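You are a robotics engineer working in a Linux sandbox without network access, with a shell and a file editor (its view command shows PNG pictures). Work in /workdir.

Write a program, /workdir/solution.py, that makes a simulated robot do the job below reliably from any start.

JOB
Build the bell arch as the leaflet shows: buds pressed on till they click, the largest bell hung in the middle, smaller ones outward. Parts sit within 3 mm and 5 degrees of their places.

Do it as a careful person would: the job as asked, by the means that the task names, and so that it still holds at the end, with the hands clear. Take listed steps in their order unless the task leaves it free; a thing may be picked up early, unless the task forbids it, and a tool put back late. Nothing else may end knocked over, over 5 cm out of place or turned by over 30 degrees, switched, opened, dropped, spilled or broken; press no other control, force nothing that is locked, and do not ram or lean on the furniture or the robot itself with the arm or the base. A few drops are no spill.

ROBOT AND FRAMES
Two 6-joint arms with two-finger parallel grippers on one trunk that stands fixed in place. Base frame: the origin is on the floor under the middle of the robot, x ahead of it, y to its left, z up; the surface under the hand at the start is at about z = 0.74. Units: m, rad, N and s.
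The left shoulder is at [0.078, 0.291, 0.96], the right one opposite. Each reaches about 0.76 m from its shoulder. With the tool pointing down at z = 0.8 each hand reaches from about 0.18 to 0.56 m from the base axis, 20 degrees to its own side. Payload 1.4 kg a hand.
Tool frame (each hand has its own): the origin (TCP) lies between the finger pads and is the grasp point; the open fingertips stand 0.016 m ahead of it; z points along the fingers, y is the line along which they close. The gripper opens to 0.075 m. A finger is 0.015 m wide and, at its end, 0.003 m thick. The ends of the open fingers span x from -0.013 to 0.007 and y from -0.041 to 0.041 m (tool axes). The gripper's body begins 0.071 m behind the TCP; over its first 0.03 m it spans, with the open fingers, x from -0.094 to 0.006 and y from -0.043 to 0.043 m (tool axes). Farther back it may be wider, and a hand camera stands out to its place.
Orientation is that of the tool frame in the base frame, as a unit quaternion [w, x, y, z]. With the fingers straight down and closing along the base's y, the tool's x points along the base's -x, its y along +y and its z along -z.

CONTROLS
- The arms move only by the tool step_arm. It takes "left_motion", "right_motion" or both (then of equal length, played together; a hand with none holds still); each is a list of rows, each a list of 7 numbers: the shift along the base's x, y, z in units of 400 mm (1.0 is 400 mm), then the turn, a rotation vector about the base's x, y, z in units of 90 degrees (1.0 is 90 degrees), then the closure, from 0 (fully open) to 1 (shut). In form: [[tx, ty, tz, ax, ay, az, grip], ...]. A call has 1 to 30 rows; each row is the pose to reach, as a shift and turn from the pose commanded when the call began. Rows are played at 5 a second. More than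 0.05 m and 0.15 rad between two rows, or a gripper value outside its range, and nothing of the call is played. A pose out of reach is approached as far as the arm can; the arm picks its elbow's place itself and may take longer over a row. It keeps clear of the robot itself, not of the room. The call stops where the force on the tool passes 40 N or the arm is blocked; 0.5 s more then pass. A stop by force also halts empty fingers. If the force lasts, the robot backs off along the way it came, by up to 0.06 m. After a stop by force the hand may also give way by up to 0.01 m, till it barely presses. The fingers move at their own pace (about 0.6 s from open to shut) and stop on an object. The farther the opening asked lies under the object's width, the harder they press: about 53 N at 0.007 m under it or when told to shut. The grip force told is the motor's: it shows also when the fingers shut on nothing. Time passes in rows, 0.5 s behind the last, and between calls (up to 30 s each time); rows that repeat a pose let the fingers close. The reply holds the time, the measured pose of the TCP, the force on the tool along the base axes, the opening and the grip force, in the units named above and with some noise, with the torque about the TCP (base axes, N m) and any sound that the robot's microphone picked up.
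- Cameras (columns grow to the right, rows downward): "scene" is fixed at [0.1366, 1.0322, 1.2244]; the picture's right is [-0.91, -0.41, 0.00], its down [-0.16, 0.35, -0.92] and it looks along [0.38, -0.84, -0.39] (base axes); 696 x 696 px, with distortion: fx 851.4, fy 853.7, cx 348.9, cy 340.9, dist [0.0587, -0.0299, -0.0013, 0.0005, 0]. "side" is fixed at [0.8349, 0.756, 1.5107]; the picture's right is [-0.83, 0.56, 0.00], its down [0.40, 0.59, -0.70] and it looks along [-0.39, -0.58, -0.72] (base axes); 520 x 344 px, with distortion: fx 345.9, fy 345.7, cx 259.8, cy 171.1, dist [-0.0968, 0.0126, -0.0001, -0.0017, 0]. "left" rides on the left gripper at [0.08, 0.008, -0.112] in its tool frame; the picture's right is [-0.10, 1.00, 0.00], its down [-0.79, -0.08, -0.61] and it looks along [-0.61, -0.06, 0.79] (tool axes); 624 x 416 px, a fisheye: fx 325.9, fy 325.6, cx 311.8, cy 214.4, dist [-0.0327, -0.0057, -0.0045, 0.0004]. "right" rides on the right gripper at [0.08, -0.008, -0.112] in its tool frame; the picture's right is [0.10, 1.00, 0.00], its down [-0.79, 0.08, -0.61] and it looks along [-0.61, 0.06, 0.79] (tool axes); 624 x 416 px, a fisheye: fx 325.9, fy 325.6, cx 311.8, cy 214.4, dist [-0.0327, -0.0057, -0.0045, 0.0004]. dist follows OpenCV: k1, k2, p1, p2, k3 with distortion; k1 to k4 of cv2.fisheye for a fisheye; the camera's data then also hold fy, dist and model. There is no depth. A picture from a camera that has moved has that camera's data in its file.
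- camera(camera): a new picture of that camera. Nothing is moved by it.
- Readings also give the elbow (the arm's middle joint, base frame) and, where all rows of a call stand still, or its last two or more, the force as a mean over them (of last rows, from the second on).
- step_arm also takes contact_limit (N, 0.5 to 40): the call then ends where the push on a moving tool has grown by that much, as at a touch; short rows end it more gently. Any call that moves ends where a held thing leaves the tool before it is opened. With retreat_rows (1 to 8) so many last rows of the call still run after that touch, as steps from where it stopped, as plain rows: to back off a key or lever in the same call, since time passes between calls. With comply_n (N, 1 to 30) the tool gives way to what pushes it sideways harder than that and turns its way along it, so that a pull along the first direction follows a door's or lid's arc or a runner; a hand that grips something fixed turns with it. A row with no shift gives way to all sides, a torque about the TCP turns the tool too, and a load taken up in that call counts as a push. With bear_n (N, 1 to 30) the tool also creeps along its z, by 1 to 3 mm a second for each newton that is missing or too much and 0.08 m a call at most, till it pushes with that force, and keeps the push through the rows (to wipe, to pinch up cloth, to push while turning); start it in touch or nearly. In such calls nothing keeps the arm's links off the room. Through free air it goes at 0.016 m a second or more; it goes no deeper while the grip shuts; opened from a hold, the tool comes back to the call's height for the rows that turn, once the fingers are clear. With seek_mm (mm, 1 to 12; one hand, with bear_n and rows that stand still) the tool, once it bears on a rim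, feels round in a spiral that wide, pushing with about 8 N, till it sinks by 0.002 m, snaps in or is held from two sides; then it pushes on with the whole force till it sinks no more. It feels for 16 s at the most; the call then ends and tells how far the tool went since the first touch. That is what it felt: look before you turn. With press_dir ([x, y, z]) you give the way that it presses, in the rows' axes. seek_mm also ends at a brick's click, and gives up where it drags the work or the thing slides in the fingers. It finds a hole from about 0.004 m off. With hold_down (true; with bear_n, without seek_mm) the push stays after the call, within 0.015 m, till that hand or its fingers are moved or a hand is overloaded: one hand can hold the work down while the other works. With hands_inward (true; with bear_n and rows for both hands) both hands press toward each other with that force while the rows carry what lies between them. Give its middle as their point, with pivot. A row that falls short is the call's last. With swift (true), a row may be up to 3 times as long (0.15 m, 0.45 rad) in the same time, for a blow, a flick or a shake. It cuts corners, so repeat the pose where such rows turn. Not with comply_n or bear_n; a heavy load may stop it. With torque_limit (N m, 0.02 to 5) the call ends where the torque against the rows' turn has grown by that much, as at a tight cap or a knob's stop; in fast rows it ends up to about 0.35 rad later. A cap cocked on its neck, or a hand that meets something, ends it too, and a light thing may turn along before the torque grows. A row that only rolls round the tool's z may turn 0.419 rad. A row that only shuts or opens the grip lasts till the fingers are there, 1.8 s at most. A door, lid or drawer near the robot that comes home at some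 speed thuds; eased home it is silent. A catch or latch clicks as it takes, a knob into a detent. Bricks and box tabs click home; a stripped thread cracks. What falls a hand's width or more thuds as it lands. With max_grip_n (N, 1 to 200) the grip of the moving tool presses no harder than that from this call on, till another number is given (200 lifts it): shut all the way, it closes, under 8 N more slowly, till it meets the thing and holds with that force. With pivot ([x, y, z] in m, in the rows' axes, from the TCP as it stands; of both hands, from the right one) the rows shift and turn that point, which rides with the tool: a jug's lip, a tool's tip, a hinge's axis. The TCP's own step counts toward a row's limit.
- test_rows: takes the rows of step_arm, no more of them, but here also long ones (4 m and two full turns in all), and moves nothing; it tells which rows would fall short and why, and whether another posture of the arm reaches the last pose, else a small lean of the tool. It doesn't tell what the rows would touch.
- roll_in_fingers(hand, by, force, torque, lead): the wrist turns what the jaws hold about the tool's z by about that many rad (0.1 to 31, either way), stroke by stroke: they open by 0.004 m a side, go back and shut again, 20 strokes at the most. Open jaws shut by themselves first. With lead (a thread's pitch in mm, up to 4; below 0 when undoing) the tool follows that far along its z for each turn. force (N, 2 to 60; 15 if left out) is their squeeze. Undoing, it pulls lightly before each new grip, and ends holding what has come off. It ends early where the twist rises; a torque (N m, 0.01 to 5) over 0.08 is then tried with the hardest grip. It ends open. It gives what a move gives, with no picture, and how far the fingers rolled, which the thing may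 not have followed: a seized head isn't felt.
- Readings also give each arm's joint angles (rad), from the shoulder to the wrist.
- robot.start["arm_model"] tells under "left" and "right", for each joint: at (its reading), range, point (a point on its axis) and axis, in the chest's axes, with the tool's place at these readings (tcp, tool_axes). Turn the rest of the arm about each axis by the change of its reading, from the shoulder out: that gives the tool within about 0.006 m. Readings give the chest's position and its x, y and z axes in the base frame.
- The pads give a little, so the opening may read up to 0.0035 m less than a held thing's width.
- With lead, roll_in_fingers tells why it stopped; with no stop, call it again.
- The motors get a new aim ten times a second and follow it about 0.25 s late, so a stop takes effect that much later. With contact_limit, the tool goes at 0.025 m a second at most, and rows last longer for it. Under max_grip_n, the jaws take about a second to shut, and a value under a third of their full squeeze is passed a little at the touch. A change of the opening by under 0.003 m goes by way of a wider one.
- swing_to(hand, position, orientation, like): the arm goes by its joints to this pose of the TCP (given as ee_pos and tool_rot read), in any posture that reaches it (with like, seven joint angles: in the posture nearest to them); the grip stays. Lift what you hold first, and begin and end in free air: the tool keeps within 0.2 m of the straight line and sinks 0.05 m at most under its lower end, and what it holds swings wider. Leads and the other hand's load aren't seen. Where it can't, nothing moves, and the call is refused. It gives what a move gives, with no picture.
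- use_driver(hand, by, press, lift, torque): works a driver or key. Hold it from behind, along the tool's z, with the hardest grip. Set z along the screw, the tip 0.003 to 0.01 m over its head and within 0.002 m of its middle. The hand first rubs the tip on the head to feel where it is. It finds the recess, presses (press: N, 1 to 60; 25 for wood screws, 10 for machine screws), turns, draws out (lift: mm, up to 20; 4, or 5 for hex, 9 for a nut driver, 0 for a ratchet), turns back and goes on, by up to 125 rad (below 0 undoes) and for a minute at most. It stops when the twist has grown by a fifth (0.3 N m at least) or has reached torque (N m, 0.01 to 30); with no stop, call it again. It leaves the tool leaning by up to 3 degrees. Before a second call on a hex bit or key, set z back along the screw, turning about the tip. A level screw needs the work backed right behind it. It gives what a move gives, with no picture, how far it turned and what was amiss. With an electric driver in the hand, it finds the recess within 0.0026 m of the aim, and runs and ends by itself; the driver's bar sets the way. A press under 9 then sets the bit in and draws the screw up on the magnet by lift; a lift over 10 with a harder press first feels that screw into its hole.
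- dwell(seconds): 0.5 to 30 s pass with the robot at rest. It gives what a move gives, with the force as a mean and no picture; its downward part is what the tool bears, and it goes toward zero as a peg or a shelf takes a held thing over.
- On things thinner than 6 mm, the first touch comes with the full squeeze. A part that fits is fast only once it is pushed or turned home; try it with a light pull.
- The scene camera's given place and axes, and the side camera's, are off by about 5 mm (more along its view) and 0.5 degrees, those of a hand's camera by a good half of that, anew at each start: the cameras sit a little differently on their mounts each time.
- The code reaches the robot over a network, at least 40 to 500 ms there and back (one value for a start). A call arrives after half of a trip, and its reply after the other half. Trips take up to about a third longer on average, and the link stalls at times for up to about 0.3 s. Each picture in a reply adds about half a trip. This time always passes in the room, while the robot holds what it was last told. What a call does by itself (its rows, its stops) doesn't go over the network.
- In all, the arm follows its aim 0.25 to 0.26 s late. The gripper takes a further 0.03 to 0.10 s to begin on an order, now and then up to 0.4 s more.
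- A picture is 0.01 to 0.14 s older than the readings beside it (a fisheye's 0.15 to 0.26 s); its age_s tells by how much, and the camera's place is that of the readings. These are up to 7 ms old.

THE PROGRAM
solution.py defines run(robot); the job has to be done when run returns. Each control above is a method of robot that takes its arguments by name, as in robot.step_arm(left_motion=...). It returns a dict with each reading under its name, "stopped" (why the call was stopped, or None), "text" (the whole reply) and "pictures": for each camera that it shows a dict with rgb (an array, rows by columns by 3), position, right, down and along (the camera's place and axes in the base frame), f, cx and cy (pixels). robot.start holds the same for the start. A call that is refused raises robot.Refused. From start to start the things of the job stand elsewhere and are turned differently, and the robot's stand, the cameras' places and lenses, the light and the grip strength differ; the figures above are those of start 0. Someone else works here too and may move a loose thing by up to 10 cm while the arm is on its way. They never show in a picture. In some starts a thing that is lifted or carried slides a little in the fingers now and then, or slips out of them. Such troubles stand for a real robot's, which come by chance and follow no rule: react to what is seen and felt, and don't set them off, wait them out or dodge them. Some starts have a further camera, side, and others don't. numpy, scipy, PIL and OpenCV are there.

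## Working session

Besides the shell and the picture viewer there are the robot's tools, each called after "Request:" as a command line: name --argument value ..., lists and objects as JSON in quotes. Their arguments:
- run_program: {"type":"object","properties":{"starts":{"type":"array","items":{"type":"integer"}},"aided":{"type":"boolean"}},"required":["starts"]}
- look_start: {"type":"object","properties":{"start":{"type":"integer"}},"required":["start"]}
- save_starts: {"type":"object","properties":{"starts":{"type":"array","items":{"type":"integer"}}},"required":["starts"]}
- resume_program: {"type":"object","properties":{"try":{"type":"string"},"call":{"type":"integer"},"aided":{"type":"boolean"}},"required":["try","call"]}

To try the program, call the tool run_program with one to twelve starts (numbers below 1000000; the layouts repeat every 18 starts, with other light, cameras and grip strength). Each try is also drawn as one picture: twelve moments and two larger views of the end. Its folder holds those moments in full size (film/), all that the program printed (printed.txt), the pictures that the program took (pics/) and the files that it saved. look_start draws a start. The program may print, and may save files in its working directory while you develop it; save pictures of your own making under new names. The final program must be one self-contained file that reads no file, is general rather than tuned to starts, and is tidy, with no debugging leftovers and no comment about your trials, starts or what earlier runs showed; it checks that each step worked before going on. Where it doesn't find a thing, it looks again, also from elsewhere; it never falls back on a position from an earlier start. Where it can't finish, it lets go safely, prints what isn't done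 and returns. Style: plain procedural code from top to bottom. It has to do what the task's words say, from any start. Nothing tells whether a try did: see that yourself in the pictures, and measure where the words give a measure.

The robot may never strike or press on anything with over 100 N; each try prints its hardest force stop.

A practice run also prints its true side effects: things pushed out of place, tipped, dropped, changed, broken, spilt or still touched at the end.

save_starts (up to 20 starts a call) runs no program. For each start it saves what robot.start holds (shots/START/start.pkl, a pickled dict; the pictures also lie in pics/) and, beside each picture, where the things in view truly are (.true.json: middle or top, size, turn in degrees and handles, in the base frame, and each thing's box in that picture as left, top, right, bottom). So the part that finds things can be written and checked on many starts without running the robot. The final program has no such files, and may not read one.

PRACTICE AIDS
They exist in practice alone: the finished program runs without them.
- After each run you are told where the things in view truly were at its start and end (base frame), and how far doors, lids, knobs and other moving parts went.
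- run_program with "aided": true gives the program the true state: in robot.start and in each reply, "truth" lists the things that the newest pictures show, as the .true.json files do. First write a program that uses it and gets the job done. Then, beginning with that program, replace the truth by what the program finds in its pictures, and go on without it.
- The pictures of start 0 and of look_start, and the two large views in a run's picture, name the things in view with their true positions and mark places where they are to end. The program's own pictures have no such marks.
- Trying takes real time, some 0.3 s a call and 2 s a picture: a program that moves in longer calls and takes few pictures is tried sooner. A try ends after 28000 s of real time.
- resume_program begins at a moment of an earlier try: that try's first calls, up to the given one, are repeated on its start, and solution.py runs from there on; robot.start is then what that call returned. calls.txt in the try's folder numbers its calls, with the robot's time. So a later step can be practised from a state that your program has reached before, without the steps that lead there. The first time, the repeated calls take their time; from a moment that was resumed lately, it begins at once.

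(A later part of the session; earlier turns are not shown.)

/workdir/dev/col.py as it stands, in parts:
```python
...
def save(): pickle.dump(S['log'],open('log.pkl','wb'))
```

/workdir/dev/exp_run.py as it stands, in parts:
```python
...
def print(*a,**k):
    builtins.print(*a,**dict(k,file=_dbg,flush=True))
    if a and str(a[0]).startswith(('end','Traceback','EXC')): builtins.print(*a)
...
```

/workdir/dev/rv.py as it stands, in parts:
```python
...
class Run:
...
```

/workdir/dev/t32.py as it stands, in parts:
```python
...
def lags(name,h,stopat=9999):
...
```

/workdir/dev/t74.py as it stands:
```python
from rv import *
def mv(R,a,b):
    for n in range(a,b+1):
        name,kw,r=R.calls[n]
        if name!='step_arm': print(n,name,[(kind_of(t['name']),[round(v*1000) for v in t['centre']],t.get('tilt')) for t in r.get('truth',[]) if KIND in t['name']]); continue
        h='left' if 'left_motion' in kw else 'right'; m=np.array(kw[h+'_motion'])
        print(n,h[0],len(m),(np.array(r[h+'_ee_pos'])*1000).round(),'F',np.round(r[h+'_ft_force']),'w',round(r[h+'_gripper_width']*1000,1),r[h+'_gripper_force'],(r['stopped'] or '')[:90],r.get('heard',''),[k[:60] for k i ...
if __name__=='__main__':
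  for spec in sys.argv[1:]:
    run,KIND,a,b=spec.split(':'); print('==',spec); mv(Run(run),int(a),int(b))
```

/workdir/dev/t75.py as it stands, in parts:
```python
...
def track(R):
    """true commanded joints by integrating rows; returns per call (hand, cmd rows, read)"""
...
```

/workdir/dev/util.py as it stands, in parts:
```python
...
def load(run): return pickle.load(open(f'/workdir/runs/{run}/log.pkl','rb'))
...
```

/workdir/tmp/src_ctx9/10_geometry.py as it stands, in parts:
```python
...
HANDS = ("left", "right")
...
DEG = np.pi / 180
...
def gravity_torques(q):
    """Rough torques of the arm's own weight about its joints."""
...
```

```bash
cd /workdir/dev && python t74.py 015_start38:xx:350:368 015_start38:xx:500:516 015_start50:xx:578:607 2>&1 | cut -c1-170; python t75.py 015_start38:356:366 015_start50:582:596
```

```text
== 015_start38:xx:350:368
350 l 6 [341. 179. 856.] F [-0. -2. -4.] w 21.6 15.6   
351 camera []
352 l 30 [ 415.  411. 1230.] F [-2. -1. -6.] w 21.6 16.5   
353 l 30 [ 547.  352. 1072.] F [-1. -0.  1.] w 21.6 15.9   
354 l 14 [503. 201. 943.] F [-5.  2. -2.] w 21.6 16.2   
355 l 3 [501. 204. 941.] F [-1.  1.  1.] w 21.6 16.2   
356 l 3 [498. 203. 939.] F [-1.  2.  0.] w 21.6 15.8   
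357 camera []
358 l 3 [499. 206. 939.] F [-2. -0.  0.] w 21.6 15.8   
359 l 3 [492. 205. 935.] F [ 6. -1.  1.] w 21.6 15.9   
360 l 3 [493. 203. 942.] F [-3.  2. -3.] w 21.6 16.0   
361 l 3 [491. 202. 939.] F [4. 0. 1.] w 21.6 16.2   
362 l 4 [482. 204. 932.] F [ 6. -1.  1.] w 21.6 15.6   
363 l 3 [483. 201. 938.] F [-2.  2. -4.] w 21.6 16.3   
364 l 3 [478. 202. 928.] F [ 6. -1.  0.] w 21.6 16.3  pop 
365 l 3 [479. 200. 934.] F [-2.  1. -3.] w 21.6 16.3   
366 l 3 [476. 200. 931.] F [ 2.  0. -0.] w 21.6 16.3   
367 camera []
368 l 2 [476. 200. 931.] F [ 0.  1. -1.] w 33.6 0.2   
== 015_start38:xx:500:516
500 l 2 [269. -21. 804.] F [1. 1. 2.] w 21.3 16.6   
501 l 6 [272. -20. 837.] F [-1. -0. -4.] w 21.3 16.6   
502 camera []
503 l 30 [ 409.  357. 1126.] F [-3.  2. -3.] w 21.3 16.0   
504 l 28 [514. 116. 937.] F [-6.  3. -2.] w 21.3 16.4   
505 l 3 [513. 117. 935.] F [2. 0. 1.] w 21.3 16.4   
506 camera []
507 l 3 [516. 120. 940.] F [-5.  3. -2.] w 21.3 16.4   
508 camera []
509 l 3 [506. 118. 931.] F [ 7. -4.  2.] w 21.3 16.5   
510 l 3 [509. 118. 942.] F [ 3.  0. -1.] w 21.3 16.4   
511 l 3 [505. 120. 934.] F [ 4. -1.  1.] w 21.3 16.3   
512 l 3 [507. 117. 940.] F [-2.  1. -2.] w 21.3 16.6   
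513 l 4 [497. 116. 931.] F [ 7. -3.  2.] w 21.3 16.1  pop 
514 l 3 [498. 116. 937.] F [-0.  1. -2.] w 21.3 15.6   
515 l 3 [493. 115. 928.] F [ 7. -3.  2.] w 21.3 16.3   
516 l 3 [494. 115. 934.] F [-2.  3. -3.] w 21.3 16.2   
== 015_start50:xx:578:607
578 l 30 [ 565.  409. 1073.] F [-8. -0. -4.] w 21.0 16.3   
579 l 17 [513.  77. 959.] F [-5.  3. -2.] w 21.0 16.3   
580 l 3 [510.  81. 950.] F [2. 0. 2.] w 21.0 16.3   
581 camera []
582 l 3 [513.  81. 957.] F [-7.  4. -3.] w 21.0 16.3   
583 camera []
584 l 3 [511.  81. 954.] F [-0. -0.  1.] w 21.0 16.3   
585 l 3 [503.  82. 945.] F [ 0. -0. -0.] w 7.8 0.1 stopped in row 3 (left hand): the held thing left the tool; the commanded pose is now the   
586 l 3 [498.  82. 949.] F [-9.  4. -8.] w 3.5 19.8   
587 l 3 [498.  83. 952.] F [-10.   5.  -7.] w 3.4 19.6   
588 l 3 [498.  83. 952.] F [-4.  2. -6.] w 3.4 19.7   
589 l 3 [499.  83. 952.] F [-2.  1. -3.] w 3.4 20.0   
590 l 3 [502.  80. 947.] F [ 9. -4.  3.] w 3.4 20.4   
591 l 3 [494.  81. 950.] F [-5.  2. -8.] w 3.5 19.7   
592 l 3 [499.  80. 948.] F [ 8. -3.  2.] w 3.4 19.6   
593 l 3 [497.  80. 948.] F [-1.  1. -4.] w 3.4 19.7   
594 l 3 [496.  80. 948.] F [ 4. -1. -1.] w 3.4 19.6   
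595 l 3 [496.  80. 948.] F [ 4. -1. -1.] w 3.4 19.6   
596 l 3 [492.  80. 949.] F [ 2.  0. -1.] w 3.4 19.8   
597 camera []
598 l 3 [491.  84. 950.] F [-7.  4. -6.] w 3.4 19.7   
599 l 6 [503.  85. 947.] F [-9.  4. -7.] w 3.4 19.6   
600 l 3 [493.  82. 951.] F [-6.  4. -6.] w 3.4 19.3   
601 l 3 [494.  82. 953.] F [-6.  4. -6.] w 3.4 20.0   
602 l 3 [495.  83. 955.] F [-10.   6.  -9.] w 3.4 19.8   
603 l 3 [496.  82. 956.] F [-1.  2. -4.] w 3.4 19.9   
604 camera []
605 l 2 [496.  82. 955.] F [-7.  4. -6.] w 3.4 19.9   
606 l 2 [504.  77. 958.] F [ 3. -0.  0.] w 33.4 0.1   
607 l 5 [ 494.   77. 1005.] F [-6.  4. -4.] w 33.4 0.1   
015_start38:356:366
356 3 read [ 32.2  72.2  57.8] dcmd [-0.   0.   0.3  0.3 -1.5] dread [-0.1  0.2  0.1  0.6 -0.2] lag [-0.3  0.7  0.9  0.7 -0.5]
357 believed lag [-0.1  0.5  1.5  0.5 -1. ]
358 3 read [ 32.2  72.2  57.6] dcmd [ 1.3 -0.  -0.9 -2.  -1. ] dread [ 0.6  0.  -0.  -0.2 -1. ] lag [ 0.4  0.7  0.  -1.1 -0.4]
359 3 read [ 30.4  75.8  55.5] dcmd [-1.5 -4.5  4.6 -2.2  1.9] dread [-0.5 -1.8  3.6 -2.1  0.8] lag [-0.6 -2.   1.  -1.2  0.7]
360 3 read [ 30.4  74.2  56.9] dcmd [ 0.   1.  -3.4  3.3 -1.6] dread [-0.1  0.  -1.6  1.4 -0.3] lag [-0.6 -1.  -0.8  0.6 -0.5]
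361 3 read [ 30.4  74.8  56.8] dcmd [-0.   0.   2.1 -1.7 -0.3] dread [-0.1  0.   0.6 -0.1 -0.1] lag [-0.4 -1.   0.8 -1.  -0.7]
362 4 read [ 28.5  79.3  54.3] dcmd [-0.4 -3.2  4.7 -2.6  2. ] dread [-0.2 -2.   4.5 -2.5  0.3] lag [-0.7 -2.3  1.  -1.2  1. ]
363 3 read [ 28.4  78.1  55.4] dcmd [ 0.   1.1 -3.6  3.3 -1.8] dread [-0.2 -0.  -1.2  1.1 -0.2] lag [-0.5 -1.2 -1.4  1.1 -0.6]
364 3 read [ 27.3  82.   52.5] dcmd [-0.3 -1.9  6.  -4.9  1.9] dread [-0.3 -1.1  3.9 -2.9  0.6] lag [-0.5 -2.   0.7 -0.9  0.7]
365 3 read [ 27.4  80.7  53.5] dcmd [ 0.   0.8 -2.9  2.6 -1.5] dread [-0.   0.  -1.3  1.  -0.4] lag [-0.5 -1.3 -0.9  0.7 -0.4]
366 3 read [ 27.4  81.3  53.7] dcmd [-0.   0.   2.1  0.  -0. ] dread [-0.  -0.   0.6  0.2 -0.1] lag [-0.4 -1.2  0.6  0.5 -0.3]
015_start50:582:596
582 3 read [ 46.8  44.   69.5] dcmd [ 0.   0.  -2.8  2.1  0.5] dread [ 0.  -0.1 -1.3  0.3  0.4] lag [-0.1  1.1 -1.3  1.   1.2]
583 believed lag [-0.1  0.8 -0.8  0.5  1.1]
584 3 read [ 46.8  44.4  69.6] dcmd [-0.  -0.   2.2 -0.  -1.9] dread [-0.1  0.1  0.4  0.1 -0. ] lag [-0.   1.   0.5  0.9 -0.7]
585 3 read [ 45.4  48.9  67.9] dcmd [-0.4 -4.7  4.7 -3.4 -1. ] dread [-0.1 -1.4  4.4 -1.7 -0.9] lag [-0.3 -2.3  0.8 -0.8 -0.9]
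586 3 read [ 45.3  48.   69.7] dcmd [-0.  -0.  -3.   2.4 -1. ] dread [ 0.  -0.1 -0.8  1.8 -0.9] lag [-0.   0.1 -2.2  0.6 -0.1]
587 3 read [ 45.5  47.   70.6] dcmd [ 0.  -0.  -0.5 -1.8  1.6] dread [ 0.1  0.2 -1.   0.9  0.2] lag [-0.1 -0.1 -1.6 -2.1  1.2]
588 3 read [ 45.6  46.9  70.6] dcmd [ 0.   0.   0.9 -0.6  0.4] dread [-0.   0.  -0.1  0.   0.2] lag [-0.1 -0.2 -0.7 -2.8  1.4]
589 3 read [ 45.6  46.9  70.5] dcmd [-0.  -0.  -0.  -0.7  0.3] dread [-0.  -0.   0.  -0.1  0.1] lag [-0.  -0.2 -0.7 -3.3  1.6]
590 3 read [ 42.4  54.   63.9] dcmd [-0.9 -5.3  9.1 -3.9  0.4] dread [-0.4 -3.2  7.1 -6.6  1.1] lag [-0.5 -2.2  1.3 -0.6  0.8]
591 3 read [ 42.3  53.   66.4] dcmd [ 0.   1.1 -3.9  3.6 -2.2] dread [-0.1 -0.  -1.   2.5 -0.9] lag [-0.4 -1.1 -1.7  0.5 -0.5]
592 3 read [ 40.1  57.9  61.3] dcmd [-0.3 -2.5  7.4 -5.2  1.6] dread [-0.  -2.2  4.9 -5.1  0.8] lag [-0.6 -1.4  0.8  0.4  0.2]
593 3 read [ 40.1  57.8  61.7] dcmd [ 0.   0.3 -2.3  2.3 -1.4] dread [-0.1 -0.  -0.2  0.4 -0.2] lag [-0.6 -1.1 -1.3  2.3 -1. ]
594 3 read [ 40.1  57.7  61.9] dcmd [-0.   0.   0.6  0.9 -0.3] dread [-0.  -0.  -0.   0.2 -0.1] lag [-0.6 -1.1 -0.7  3.1 -1.3]
595 3 read [ 40.1  57.7  62. ] dcmd [-0.   0.   0.   0.8 -0.2] dread [-0.   0.  -0.   0.1 -0.1] lag [-0.6 -1.1 -0.6  3.7 -1.4]
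596 3 read [ 40.1  57.4  63.1] dcmd [ 0.   0.   0.   0.7  0. ] dread [-0.1 -0.1 -0.3  1.1 -0.2] lag [-0.4 -1.  -0.3  3.3 -1.3]
```

```bash
cd /workdir/dev && cat > t91.py <<'EOF'
from t75 import *
import glob
rows=[]
for ri,run in enumerate(sorted(os.path.basename(p) for p in glob.glob('../runs/01[25]_start*'))):
    R=Run(run); o=track(R); seg={h:0 for h in HANDS}
    for n,(h,c0,c,r0,r,w) in o.items():
        kw,rep=R.calls[n][1:]
        if not w: seg[h]+=1; continue
        allc=np.vstack([c0,c]); d=np.diff(allc,axis=0)
        for j in range(6):
            dj=d[:,j]; nz=np.flatnonzero(np.abs(dj)>0.05*DEG)
            if not len(nz) or np.isnan(dj).any(): continue
            s=np.sign(dj[nz[-1]]); k=nz[-1]
            while k>0 and dj[k-1]*s>-0.02*DEG: k-=1
            run_=dj[k:].sum()
            rows.append([ri,h=='left',seg[h],n,j,s,run_/DEG,(c[-1]-r)[j]/DEG,(r-r0)[j]/DEG,gravity_torques(r)[j],len(c),dj[nz[-1]]/DEG,len(c)-1-nz[-1],k==0,rep[h+'_gripper_force'],*(r/DEG)])
    del R
np.save('../tmp/lags.npy',np.array(rows,float)); print(len(rows))
EOF
time python t91.py
```

```text
45236
real	0m19.153s
user	0m16.765s
sys	0m2.069s
```

```bash
cd /workdir/dev && cat > t92.py <<'EOF'
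import numpy as np
np.set_printoptions(precision=2,suppress=True,linewidth=200)
D=np.load('../tmp/lags.npy')
ri,left,seg,n,j,s,run,lag,dr,tau,nr,last,idle,single=D.T[:14]
for J in (0,1,2,3,4):
    print('joint',J+1)
    m0=(j==J)&(np.abs(run)>2.5)&(dr*s>0.3)
    t=np.abs(tau)
    edges=np.quantile(t[m0],[0,.15,.3,.5,.7,.85,1]) if J else [-1,1]
    for a,b in zip(edges[:-1],edges[1:]):
        out=[]
        for sg in (1,-1):
            for lo,hi in ((2.5,7),(7,15),(15,999)):
                m=m0&(t>=a)&(t<=b)&(s==sg)&(np.abs(run)>lo)&(np.abs(run)<=hi)
                out.append(f"{np.median(lag[m]):5.2f}±{1.48*np.median(np.abs(lag[m]-np.median(lag[m]))):4.2f}({m.sum():3d})" if m.sum()>3 else ' '*15)
        print(f'  tau {a:5.2f}-{b:5.2f}',*out)
EOF
python t92.py
```

```text
joint 1
  tau -1.00- 1.00  0.46±0.20(322)  0.41±0.18(180)  0.38±0.25(638) -0.41±0.20(291) -0.44±0.15(207) -0.35±0.25(590)
joint 2
  tau  0.91- 4.45  0.62±0.26( 90)  0.67±0.22( 46)  0.62±0.25( 24) -1.01±0.28( 70) -0.93±0.25( 90) -0.84±0.32(318)
  tau  4.45- 5.96  0.73±0.34(211)  0.69±0.21( 86)  0.75±0.47( 40) -1.14±0.35( 88) -1.18±0.31(124) -1.07±0.26( 89)
  tau  5.96- 7.82  0.95±0.27(257)  0.91±0.16( 81)  0.96±0.30(151) -1.49±0.36(125) -1.42±0.38(145) -1.33±0.25( 92)
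  tau  7.82- 9.49  1.11±0.28(271)  1.13±0.25( 85)  1.09±0.26(188) -1.75±0.48(178) -1.73±0.33( 92) -1.71±0.26( 37)
  tau  9.49-11.06  1.33±0.42(186)  1.27±0.37( 40)  1.09±0.38(172) -1.91±0.43(175) -1.90±0.44( 61) -2.08±0.40(  4)
  tau 11.06-14.24  1.49±0.46(230)  1.55±0.50( 81)  1.33±0.44(161) -2.30±0.58(119) -2.24±0.31( 43) -0.49±2.43(  4)
joint 3
  tau  2.42- 4.65  0.66±0.24(203)  0.75±0.29( 86)  0.59±0.27( 68) -1.09±0.31(203) -1.11±0.36( 29) -1.14±0.31( 27)
  tau  4.65- 5.07  0.63±0.45(116)  0.80±0.43( 52)  0.77±0.28(114) -1.14±0.42(200) -1.12±0.36( 52) -1.08±0.52( 82)
  tau  5.07- 5.39  0.89±0.57(135)  0.79±0.42( 53)  0.82±0.32(185) -1.06±0.55(155) -1.15±0.59( 83) -1.16±0.49(210)
  tau  5.39- 5.59  0.81±0.57(137)  0.79±0.68( 87)  0.89±0.42(204) -1.16±0.58(153) -1.30±0.60( 81) -1.35±0.63(159)
  tau  5.59- 5.78  0.80±0.40(133)  0.95±0.48( 77)  0.73±0.41( 35) -1.30±0.55(226) -1.26±0.42( 55) -1.37±0.57( 90)
  tau  5.78- 6.39  0.70±0.59(120)  0.99±0.51( 41)  0.87±0.25(114) -1.23±0.52(189) -1.31±0.56( 72) -1.56±0.71( 80)
joint 4
  tau  0.00- 0.18  0.72±0.26( 99)  0.87±0.35(129)  0.72±0.33( 65) -0.81±0.31(206) -0.79±0.33( 93) -0.80±0.43( 67)
  tau  0.18- 0.41  0.87±0.67( 48)  0.94±0.35(127)  0.81±0.36(128) -0.94±0.32(179) -0.91±0.31(109) -0.75±0.36( 67)
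  tau  0.41- 0.58  0.78±0.72(111)  0.96±0.44(172)  0.95±0.40(210) -1.03±0.41(197) -1.01±0.40(111) -1.00±0.48( 76)
  tau  0.58- 0.79  0.78±0.84(125)  0.86±0.38(184)  0.87±0.46( 45) -1.16±0.42(248) -1.15±0.40(131) -1.04±0.49(144)
  tau  0.79- 0.92  0.81±0.80( 93)  0.97±0.41(128)  0.91±0.17( 18) -1.13±0.49(181) -1.18±0.29( 61) -1.01±0.34(177)
  tau  0.92- 1.54  0.76±0.60(121)  0.94±0.45( 88)  0.80±0.61( 29) -1.37±0.58(210) -1.32±0.57( 60) -1.24±0.64(151)
joint 5
  tau  0.00- 0.01  0.76±0.35( 51)  0.73±0.27( 41)  0.83±0.25( 56) -0.64±0.34( 49) -0.67±0.22( 58) -0.67±0.20( 54)
  tau  0.01- 0.04  0.74±0.23( 62)  0.72±0.27( 19)  0.90±0.31( 62) -0.65±0.31( 69) -0.65±0.18( 34) -0.71±0.24( 63)
  tau  0.04- 0.10  0.78±0.27( 66)  0.80±0.18( 85)  0.89±0.26( 46) -0.78±0.18( 95) -0.82±0.38( 31) -0.77±0.22( 89)
  tau  0.10- 0.20  0.86±0.43( 92)  0.80±0.32( 40)  1.00±0.40( 63) -0.68±0.30(133) -0.67±0.26( 32) -0.84±0.35( 52)
  tau  0.20- 0.27  0.82±0.38( 80)  0.78±0.79(  9)  1.02±0.45( 43) -0.89±0.45(114) -1.05±0.52(  9) -1.03±0.37( 54)
  tau  0.27- 0.54  0.90±0.34( 74)  1.14±0.75(  5)  1.08±0.22( 72) -1.05±0.31( 75) -1.15±0.24(  8) -1.14±0.30( 75)
```

```bash
cd /workdir/dev && cat > t93.py <<'EOF'
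import numpy as np
np.set_printoptions(precision=2,suppress=True,linewidth=200)
D=np.load('../tmp/lags.npy')
ri,left,seg,n,j,s,run,lag,dr,tau,nr,last,idle,single=D.T[:14]
def rfit(A,y,sc=0.25):
    w=np.ones(len(y))
    for _ in range(25):
        x=np.linalg.lstsq(A*w[:,None],y*w,rcond=None)[0]; r=y-A@x; w=1/np.sqrt(1+(r/sc)**2)
    return x,r
mad=lambda r:1.48*np.median(np.abs(r))
for J in range(6):
    m=(j==J)&(np.abs(run)>(2.5 if J else 1.2))&(dr*s>0.3)&(seg==0)
    y=lag[m]; S=s[m]; T=tau[m]; arm=(ri*2+left)[m].astype(int); I=np.eye(arm.max()+1)[arm]
    x0,r0=rfit(np.c_[S,S*0+1],y)
    x1,r1=rfit(np.c_[S,S*np.abs(T),T,S*0+1],y)
    x2,r2=rfit(np.c_[S,S*np.abs(T),T,I],y)
    f=S*(x2[0]+x2[1]*np.abs(T))
    x3,r3=rfit(np.c_[T,I,I*f[:,None]],y)
    N=I.shape[1]; ok=I.sum(0)>25
    x4,r4=rfit(np.c_[I*T[:,None],I,I*f[:,None]],y)
    print('J',J+1,m.sum(),'const',x0,round(mad(r0),2),'load',x1.round(3),round(mad(r1),2),'+off',np.round(x2[:3],3),round(mad(r2),2),'offsd',x2[3:][ok].std().round(2),x2[3:][ok].mean().round(2),'+scale',round(mad(r3),2),'sd',x3[1+N:][ok].std().round(2),'+slope',round(mad(r4),2),x4[:N][ok].std().round(3))
    print('   ',x3[1+N:][ok][:30])
EOF
python t93.py
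```

```text
J 1 2624 const [0.42 0.02] 0.18 load [0.42 0.   0.   0.02] 0.18 +off [ 0.42 -0.   -0.  ] 0.18 offsd 0.13 0.01 +scale 0.16 sd 0.17 +slope 0.16 0.0
    [0.77 0.82 0.95 1.11 1.13 1.07 0.95 1.07 0.87 0.88 1.16 1.1  1.3  0.78 0.82 1.03 0.82 0.88 0.96 1.09 0.86 1.16 1.23 0.93 0.88 0.95 1.2  0.95 0.94 1.14]
J 2 3582 const [ 1.19 -0.16] 0.46 load [ 0.25  0.13 -0.03 -0.03] 0.28 +off [ 0.26  0.13 -0.04] 0.27 offsd 0.11 -0.01 +scale 0.26 sd 0.04 +slope 0.26 0.042
    [0.97 1.07 0.99 0.96 0.98 1.08 1.04 1.   1.01 1.   1.05 1.01 1.01 1.   1.02 1.03 1.01 0.93 0.97 1.   1.05 0.96 1.02 1.05 0.97 0.98 1.   1.01 0.97 1.02]
J 3 3401 const [ 0.99 -0.19] 0.39 load [ 0.37  0.12 -0.01 -0.11] 0.37 +off [ 0.45  0.11 -0.01] 0.35 offsd 0.14 -0.09 +scale 0.35 sd 0.09 +slope 0.34 0.202
    [0.94 1.09 0.95 1.06 0.97 0.92 0.9  0.99 1.07 1.04 1.15 0.96 0.94 1.06 0.94 1.15 1.04 1.07 0.99 1.   1.01 0.89 0.9  1.   1.06 1.16 1.03 0.76 0.91 1.01]
J 4 3654 const [ 0.94 -0.08] 0.4 load [ 0.78  0.3  -0.17  0.01] 0.37 +off [ 0.79  0.3  -0.17] 0.35 offsd 0.14 0.01 +scale 0.33 sd 0.1 +slope 0.32 0.303
    [0.89 1.07 0.84 0.97 1.02 1.03 1.07 0.77 1.02 0.95 0.97 0.9  1.05 0.99 0.96 1.06 1.11 0.99 0.99 0.91 1.14 1.11 1.   0.97 1.11 1.16 1.04 0.72 1.   1.  ]
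J 5 1699 const [0.82 0.02] 0.27 load [ 0.7   0.78 -0.6   0.01] 0.23 +off [ 0.7   0.79 -0.61] 0.22 offsd 0.14 0.04 +scale 0.2 sd 0.14 +slope 0.19 0.419
    [1.08 1.18 1.14 0.89 0.88 1.15 1.18 1.16 0.6  1.05 1.08 0.92 0.87 0.84 1.09 1.02 1.06 0.87 1.19 1.01 1.07 1.   1.21 1.07 1.13 0.86 0.81 0.93 1.02]
J 6 2051 const [0.8  0.01] 0.22 load [0.8  0.   0.   0.01] 0.22 +off [ 0.8 -0.   0. ] 0.23 offsd 0.11 -0.0 +scale 0.21 sd 0.09 +slope 0.21 0.0
    [1.06 1.12 1.09 0.88 0.98 0.98 1.08 1.09 0.99 1.04 0.9  0.96 1.03 1.02 0.87 1.07 0.96 0.94 1.11 0.85 1.01 1.28 0.95 1.02 0.96 1.1  1.05 0.91 0.91 1.02]
```

```bash
cd /workdir/dev && cat > t94.py <<'EOF'
import numpy as np
np.set_printoptions(precision=2,suppress=True,linewidth=200)
D=np.load('../tmp/lags.npy')
ri,left,seg,n,j,s,run,lag,dr,tau,nr,last,idle,single=D.T[:14]
F0=[.42,.25,.4,.78,.7,.8]; K=[0,.13,.115,.3,.78,0]; DR=[0,-.033,-.035,-.17,-.6,0]
for J in range(6):
    e=(lag-DR[J]*tau)*s-(F0[J]+K[J]*np.abs(tau))
    out=[]
    for sg in (1,-1):
      for lo,hi in ((-.1,.1),(.1,.4),(.4,1),(1,2.5),(2.5,6),(6,99)):
        m=(j==J)&(single==1)&(dr*s>lo)&(dr*s<=hi)&(seg==0)&(s==sg)
        out.append(f"{np.median(e[m]):5.2f}±{1.48*np.median(np.abs(e[m]-np.median(e[m]))):4.2f}" if m.sum()>5 else ' '*10)
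      out.append('|')
    print(J+1,*out)
EOF
python t94.py
```

```text
1 -0.08±0.61  0.00±0.15  0.03±0.15  0.04±0.15  0.04±0.17 -0.03±0.19 | -0.01±0.24 -0.04±0.15 -0.01±0.16 -0.02±0.16  0.00±0.16 -0.05±0.20 |
2 -2.01±0.65  0.46±0.76  0.18±0.53 -0.00±0.29  0.00±0.22 -0.02±0.26 | -2.20±0.82  0.20±0.71  0.20±0.38  0.13±0.44  0.11±0.32 -0.00±0.25 |
3 -1.47±0.59  0.10±0.41  0.05±0.34 -0.03±0.34 -0.06±0.34  0.01±0.31 | -1.47±0.34  0.04±0.69  0.05±0.33 -0.02±0.36 -0.06±0.40  0.02±0.45 |
4  0.04±0.38 -0.04±0.32 -0.17±0.42 -0.17±0.53 -0.03±0.41  0.02±0.34 |  0.51±0.79  0.22±0.53  0.05±0.40  0.02±0.42  0.01±0.35 -0.04±0.36 |
5  0.06±0.32  0.01±0.21 -0.03±0.23 -0.04±0.25 -0.00±0.22 -0.02±0.22 |  0.06±0.31  0.00±0.21 -0.04±0.23 -0.02±0.30 -0.04±0.30 -0.03±0.21 |
6  0.04±0.17 -0.01±0.16 -0.10±0.20 -0.04±0.19  0.00±0.20  0.01±0.21 |  0.01±0.15 -0.05±0.18 -0.13±0.19 -0.04±0.19 -0.04±0.23  0.00±0.23 |
```

```bash
cd /workdir/runs && for r in 012_* 015_*; do awk -v r=$r '/^#/{p=($4=="bud" && $5=="goal")} p&&/^#/{printf "\n%s %s %s %s %s:", r,$1,$7,$8,$9} p&&/lower/{printf " %s",($4=="True"?"T":"F") ($0~/snap/?"s":"")} p&&/failed/{printf " FAILED"}' $r/dbg.txt; done; echo; grep -n -A16 "bud goal" 015_start48/dbg.txt | head -60
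```

```text
012_start18 #139 left base 30: T
012_start18 #173 left base 30: T
012_start19 #210 right base 30: T
012_start19 #240 left base 30: T
012_start20 #153 left base 30: T
012_start20 #230 left base 30: T
012_start22 #179 left base 30: FAILED
012_start22 #205 left base 30: T
012_start22 #283 left base 30: T
012_start23 #296 right base 40: T
012_start23 #328 left base 40:
012_start23 #331 left base 40: F T
012_start25 #372 left base 30: T
012_start25 #415 left base 40: FAILED
012_start25 #445 left base 30: T
012_start26 #171 left base 30: T
012_start26 #198 left base 20: F T
012_start29 #347 right base 30: F T
012_start29 #387 left base 30: T
012_start32 #324 right base 30: F T
012_start32 #394 left base 30: T
012_start34 #231 right base 30:
012_start34 #234 right base 30: T
012_start34 #268 right base 30: T
012_start34 #337 left base 30: T
012_start35 #154 left base 30: T
012_start35 #180 left base 30:
012_start35 #183 left base 30:
012_start35 #185 left base 30: T
015_start38 #156 left base 30: Ts
015_start38 #206 left side -44: F F F F F Ts
015_start39 #210 right base 30: T
015_start39 #235 left base 30: T
015_start41 #177 right base 40:
015_start41 #180 right base 40: T
015_start41 #212 left base 40: F F F F T
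015_start42 #219 right base 30: F T
015_start42 #256 left side 79: T
015_start43 #432 left base 40: T
015_start43 #468 left base 30: T
015_start45 #141 right base 30: T
015_start45 #167 left base -10: T
015_start46 #207 right base 30:
015_start46 #215 right base 30: T
015_start46 #239 left base 30: T
015_start47 #213 right base 30: T
015_start47 #241 left base 30: T
015_start48 #201 left base 30: T
015_start48 #233 right base 50: F F F F F F F F T T FAILED
015_start48 #422 left base 40: T
015_start49 #265 right base 30: T
015_start49 #289 left base 30: T
015_start50 #338 right base 30: T
015_start50 #367 left base 30: T
015_start51 #156 right base 30: T
015_start51 #185 left base 30: F T
29:#201 t417 r986 bud goal 1 left base 30 p0.0 m0.2 from [473. 512. 770.]
30-  take [-0.5  0.5  0.1] 20.5 0.74
31-  lower 0 0 True [2.2 0.3 9.1] [-5.5 -0.8 -1.7] []
32-  check bud 0.39 64 [ 0.9  1.7 -1.9] [0.1 0.1 0. ]
33:#233 t463 r1084 bud goal -1 right base 50 p0.0 m0.3 from [ 529. -165.  772.]
34-  take [ 1.3 -0.1  0.2] 20.2 0.52
35-  lower 0 0 False [-1.3 -1.3  0.9] [-6.2 -4.3  2.2] []
36-  lower -1 0 False [-5.2 -4.7  1. ] [-7.7 -4.2  2. ] []
37-  lower 1 0 False [-0.7 -1.   1.6] [-5.8 -2.9  1.9] []
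38-  lower 0 0 False [-5.1 -3.5  2.2] [-3.  -1.6  2.1] []
39-  lower 0 1 False [-1.1 -0.1  3.8] [-0.7 -0.8  1.4] []
40-  lower 0 -1 False [-5.5 -3.   1.1] [-3.1 -2.   1.9] []
41-  lower -2 0 False [1.1 0.3 1.3] [-2.2 -1.5  2. ] []
42-  lower 2 0 False [-4.2 -1.9  0.7] [-1.7 -1.1  2.6] []
43-  lower 1 1 True [-0.9 -1.3  5.1] [-1.2 -1.   1.8] []
44-  lower -1 -1 True [-1.8 -0.9  7.8] [-0.4  0.   0.5] []
45-  failed 0.0202 []
46-  LOSE #415-420 bud [ 520. -164.  776.] [ 524. -164.  772.]
47:#422 t737 r1644 bud goal -1 left base 40 p0.0 m0.3 from [ 524. -164.  772.]
48-  take [-1.7 -0.4  1.1] 20.9 0.81
49-  lower 0 0 True [-0.7  0.5  4.3] [ 2.3 -1.2  2.3] []
50-  check bud 0.61 91 [ 0.3 -1.4  0.2] [0.3 0.  0. ]
51-#456 t788 r1735 large goal 0 left ring 30 p0.0 m0.2 from [424. 451. 774.]
52-  take [ 0.  -0.1 -0.3] 21.6 0.73
53-  hang [-1.6  2.   3.3]
54-  check large 0.64 167 [ 2.  -0.1 -1. ] [-0.5 -0.1 -2.3]
55-#488 t837 r1818 medium goal 1 left ring 30 p0.0 m0.3 from [376. 604. 769.]
56-  take [-1.1 -0.6 -0.1] 21.2 0.6
57-  hang [-0.2  0.9  5.4]
58-  check medium 0.67 148 [ 3.2 -0.1 -1.5] [-1.   0.2  0.8]
59-#511 t872 r1907 medium rest right rim 0 p0.0 m2.0 from [681. -17. 755.]
60-  LOSE #515-519 medium [681. -17. 755.] [686.   5. 752.]
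61-no move medium
62-  LOSE #519-523 medium [686.   5. 752.] [687.  -0. 755.]
63-no move medium
```

```bash
cd /workdir/dev && python t74.py 015_start48:xx:244:256 015_start48:xx:372:404 2>&1 | cut -c1-120; python t75.py 015_start48:396:404; sed -n 1,28p ../runs/015_start48/dbg.txt | grep -A3 medium; grep -A3 "medium" ../runs/010_start12/dbg.txt | head -30
```

```text
== 015_start48:xx:244:256
244 r 3 [ 525. -171.  764.] F [-2. -0.  1.] w 40.0 0.0   
245 r 2 [ 524. -171.  764.] F [-3. -2.  1.] w 20.2 59.8   
246 r 2 [ 524. -171.  764.] F [-3.  1.  0.] w 20.2 60.7   
247 r 6 [ 521. -173.  794.] F [ 0. -1. -4.] w 20.2 59.7   
248 camera []
249 r 21 [561.  14. 987.] F [ 1. -1.  3.] w 20.2 59.8   
250 r 3 [558.  16. 969.] F [-4. -2. -0.] w 20.2 60.7   
251 r 3 [562.  16. 970.] F [-2. -2.  0.] w 20.2 59.7   
252 camera []
253 r 3 [561.  22. 973.] F [-2. -2. -1.] w 20.2 59.9   
254 camera []
255 camera []
256 r 3 [563.  22. 973.] F [ 0. -0.  2.] w 20.2 60.2   
== 015_start48:xx:372:404
372 r 5 [578.  34. 961.] F [-1. -1.  5.] w 20.2 59.7   
373 r 5 [580.  34. 960.] F [-0. -2.  6.] w 20.2 60.4   
374 r 5 [585.  37. 959.] F [-4. -3.  6.] w 20.2 60.1   
375 r 5 [588.  39. 940.] F [ 0. -1.  6.] w 20.2 60.1   
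376 r 11 [568.  24. 971.] F [ 0.  0. -3.] w 20.2 59.9   
377 r 3 [570.  22. 981.] F [8. 5. 2.] w 20.2 60.2   
378 r 3 [563.  19. 970.] F [0. 1. 1.] w 20.2 59.4   
379 r 3 [564.  20. 963.] F [3. 1. 0.] w 20.2 60.3   
380 r 3 [571.  23. 968.] F [6. 3. 0.] w 20.2 60.1   
381 camera []
382 r 3 [575.  24. 969.] F [ 0.  0. -1.] w 20.2 59.8   
383 r 3 [576.  24. 972.] F [-5. -1. -4.] w 20.2 60.1   
384 camera []
385 r 3 [582.  29. 988.] F [-6. -2. -2.] w 20.2 59.8   
386 r 3 [572.  25. 970.] F [-11.  -4.  -4.] w 20.2 59.8   
387 r 3 [579.  28. 981.] F [-7. -1. -2.] w 20.2 60.2   
388 r 3 [579.  27. 981.] F [-6. -2. -2.] w 20.2 59.9   
389 r 3 [578.  26. 980.] F [-6. -3. -2.] w 20.2 60.6   
390 r 3 [581.  27. 978.] F [-6. -3. -2.] w 20.2 59.7   
391 r 3 [580.  26. 978.] F [-4. -1. -3.] w 20.2 59.8   
392 r 3 [578.  26. 977.] F [-2. -1. -2.] w 20.2 59.7   
393 r 3 [580.  27. 979.] F [-3. -2. -1.] w 20.2 59.7   
394 r 5 [580.  28. 968.] F [-2. -0.  0.] w 20.2 60.2   
395 r 5 [581.  28. 960.] F [-0.  0.  0.] w 20.2 60.3   
396 r 5 [581.  29. 955.] F [ 0. -1.  1.] w 20.2 59.8   
397 r 5 [582.  28. 949.] F [0. 1. 2.] w 20.2 59.5   
398 r 5 [582.  28. 948.] F [-1. -1.  2.] w 20.2 60.2   
399 r 5 [582.  28. 948.] F [-2. -1.  2.] w 20.2 59.9   
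400 r 5 [584.  29. 947.] F [-0. -1.  3.] w 20.2 60.2   
401 r 5 [585.  29. 947.] F [-2. -1.  4.] w 20.2 59.7   
402 r 8 [581.  26. 979.] F [ 1.  1. -2.] w 20.2 60.0   
403 r 3 [578.  27. 978.] F [-1. -0.  0.] w 20.2 60.2   
404 r 3 [581.  30. 981.] F [-0. -1.  1.] w 20.2 60.1   
015_start48:396:404
396 5 read [ 56.2  37.4  43.7] dcmd [-0.   0.7  0.2 -0.1  0. ] dread [ 0.1  0.4  0.4 -0.5 -0. ] lag [-0.3  1.9 -0.5 -0.8  1. ]
397 5 read [ 56.9  37.1  43.9] dcmd [-0.   0.3  0.3 -0.   0. ] dread [-0.1  0.7 -0.2  0.2  0. ] lag [-0.2  1.6  0.1 -1.   1. ]
398 5 read [ 57.   37.2  43.8] dcmd [-0.   0.3  0.1 -0.   0. ] dread [ 0.   0.1  0.1 -0.  -0. ] lag [-0.3  1.8  0.1 -1.   1. ]
399 5 read [ 57.3  36.8  43.9] dcmd [-0.   0.4  0.1 -0.   0. ] dread [-0.   0.3 -0.4  0.1  0. ] lag [-0.3  1.9  0.6 -1.1  1. ]
400 5 read [ 56.9  37.8  42.8] dcmd [-0.   0.3  0.1 -0.   0. ] dread [-0.  -0.4  1.  -1.1 -0. ] lag [-0.3  2.6 -0.3  0.   1. ]
401 5 read [ 57.1  37.5  42.6] dcmd [-0.   0.3  0.6 -0.1  0. ] dread [-0.   0.2 -0.2 -0.2  0. ] lag [-0.2  2.7  0.5  0.1  1. ]
402 8 read [ 56.4  32.   48.1] dcmd [-0.  -6.2 -5.9  4.8  0.1] dread [-0.1 -0.8 -5.5  5.5  0.2] lag [-0.1 -2.7  0.1 -0.6  0.9]
403 3 read [ 55.4  34.2  47.1] dcmd [ 0.   3.3  0.8 -1.5  0.8] dread [ 0.1 -1.   2.1 -1.   0.5] lag [-0.2  1.5 -1.3 -1.   1.2]
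404 3 read [ 55.   35.   45.2] dcmd [-0.   0.2  0.6 -1.5  0.3] dread [ 0.  -0.4  0.8 -1.9  0.3] lag [-0.2  2.1 -1.5 -0.6  1.2]
#28 t46 r287 medium rest right rim 0 p0.0 m6.2 from [683. -20. 753.]
  take [-1.8 -1.8  3.8] 0.0 0.62
#45 t106 r405 medium rest right rim 0 p0.0 m18.4 from [680. -17. 754.]
  take [ 1.8  1.2 11.1] 0.0 0.59
#64 t162 r515 post goal 1 left pin 20 p0.0 m0.2 from [452. 169. 838.]
  take [-0.1  0.6 -0.5] 8.6 0.51
#28 t51 r145 medium rest left rim 0 p0.0 m1.7 from [685. -18. 750.]
  take [-3.1  3.3 -5. ] 34.7 0.62
#54 t124 r210 post goal 1 left pin 20 p0.0 m0.2 from [452. 170. 839.]
  take [-0.   0.9 -0.9] 8.7 0.53
--
#274 t473 r721 medium goal 1 left ring 30 p0.0 m0.3 from [374. 604. 770.]
  take [ 0.2 -0.2 -1.5] 21.3 0.65
  hang [0.8 0.3 0.3]
  check medium 0.73 148 [ 1.8 -0.1 -1.1] [-0.1  0.6 -1.2]
#295 t509 r774 medium rest right skirt 86 p28.0 m1.1 from [ 392. -139.  775.]
#298 t528 r803 medium rest right skirt 86 p28.0 m1.2 from [ 386. -138.  770.]
  take [-2.2 -0.2  0.1] 26.8 0.69
#320 t573 r861 medium goal -1 left ring 30 p0.0 m0.4 from [343. 165. 780.]
#323 t585 r874 medium goal -1 left ring 30 p0.0 m0.4 from [344. 159. 772.]
  take [-0.7  0.3  0.4] 21.5 0.78
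  hang [ 0.1 -0.5 -0.1]
  check medium 0.7 148 [ 0.  -0.   0.2] [-0.2 -0.3 -0. ]
#345 t617 r922 small goal 2 left ring 30 p0.0 m0.3 from [360. -64. 770.]
  take [ 0.3 -0.1 -1.3] 21.3 0.77
  hang [-1.   1.3 -0.3]
--
  check medium 0.66 135 [ 1.3 -0.3 -1.1] [-0.4 -2.1 -0.3]
  check small 0.69 126 [ 0.5 -0.  -0.1] [-1.2 -1.4  2.7]
  check large 0.61 130 [ 1.7 -1.2 -1.2] [-0.1 -1.   1.2]
  check tiny 0.69 82 [ 0.3 -0.1  0.2] [-1.4 -3.1 -1.2]
--
  check medium 0.63 107 [ 2.  -1.7 -1.6] [-0.6 -1.3  0.7]
end 479 860.1 1219 left []
```

```bash
cd /workdir/dev && cat > t95.py <<'EOF'
from rv import *
import glob
for run in sorted(os.path.basename(p) for p in glob.glob('../runs/01[025]_start*')):
    R=Run(run); print(run,*[f"{n}{'C' if c[0]!='step_arm' else ''}:{c[2]['heard']}" for n,c in R.calls.items() if c[2].get('heard')])
EOF
python t95.py | cut -c1-250
```

```text
010_start0 248:snap 285:snap
010_start12 207:snap 244:snap
010_start13 209:snap 242:snap
010_start14
010_start2 183:snap 261:snap 587:thud
010_start3 221:snap 254:snap
010_start6 190:snap 224:snap
010_start7
012_start18 170:snap 201:snap 219:thud
012_start19 237:snap 266:snap 558:pop, pop
012_start20 180:snap 254:snap 493:thud
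012_start22 234:snap 311:snap
012_start23 325:snap 370:snap
012_start25 395:snap 408:pop 412:snap 471:snap 728:pop, pop
012_start26 195:snap 243:snap
012_start29 384:snap 416:snap 636:pop 652:pop
012_start31
012_start32 359:snap 419:snap 702:thud 878:pop 894:pop
012_start34 265:snap 266:pop 289:snap 361:snap
012_start35 177:snap 207:snap
015_start38 182:snap 236:pop 293:snap 364:pop 383:snap 513:pop 530:snap 544:snap 686:pop, pop
015_start39 232:snap 266:snap
015_start41 209:snap 299:snap
015_start42 253:snap 284:snap
015_start43 465:snap 494:snap
015_start45 164:snap 193:snap
015_start46 236:snap 268:snap
015_start47 238:snap 269:snap
015_start48 230:snap 453:snap
015_start49 286:snap 319:snap
015_start50 364:snap 396:snap
015_start51 182:snap 227:snap
```

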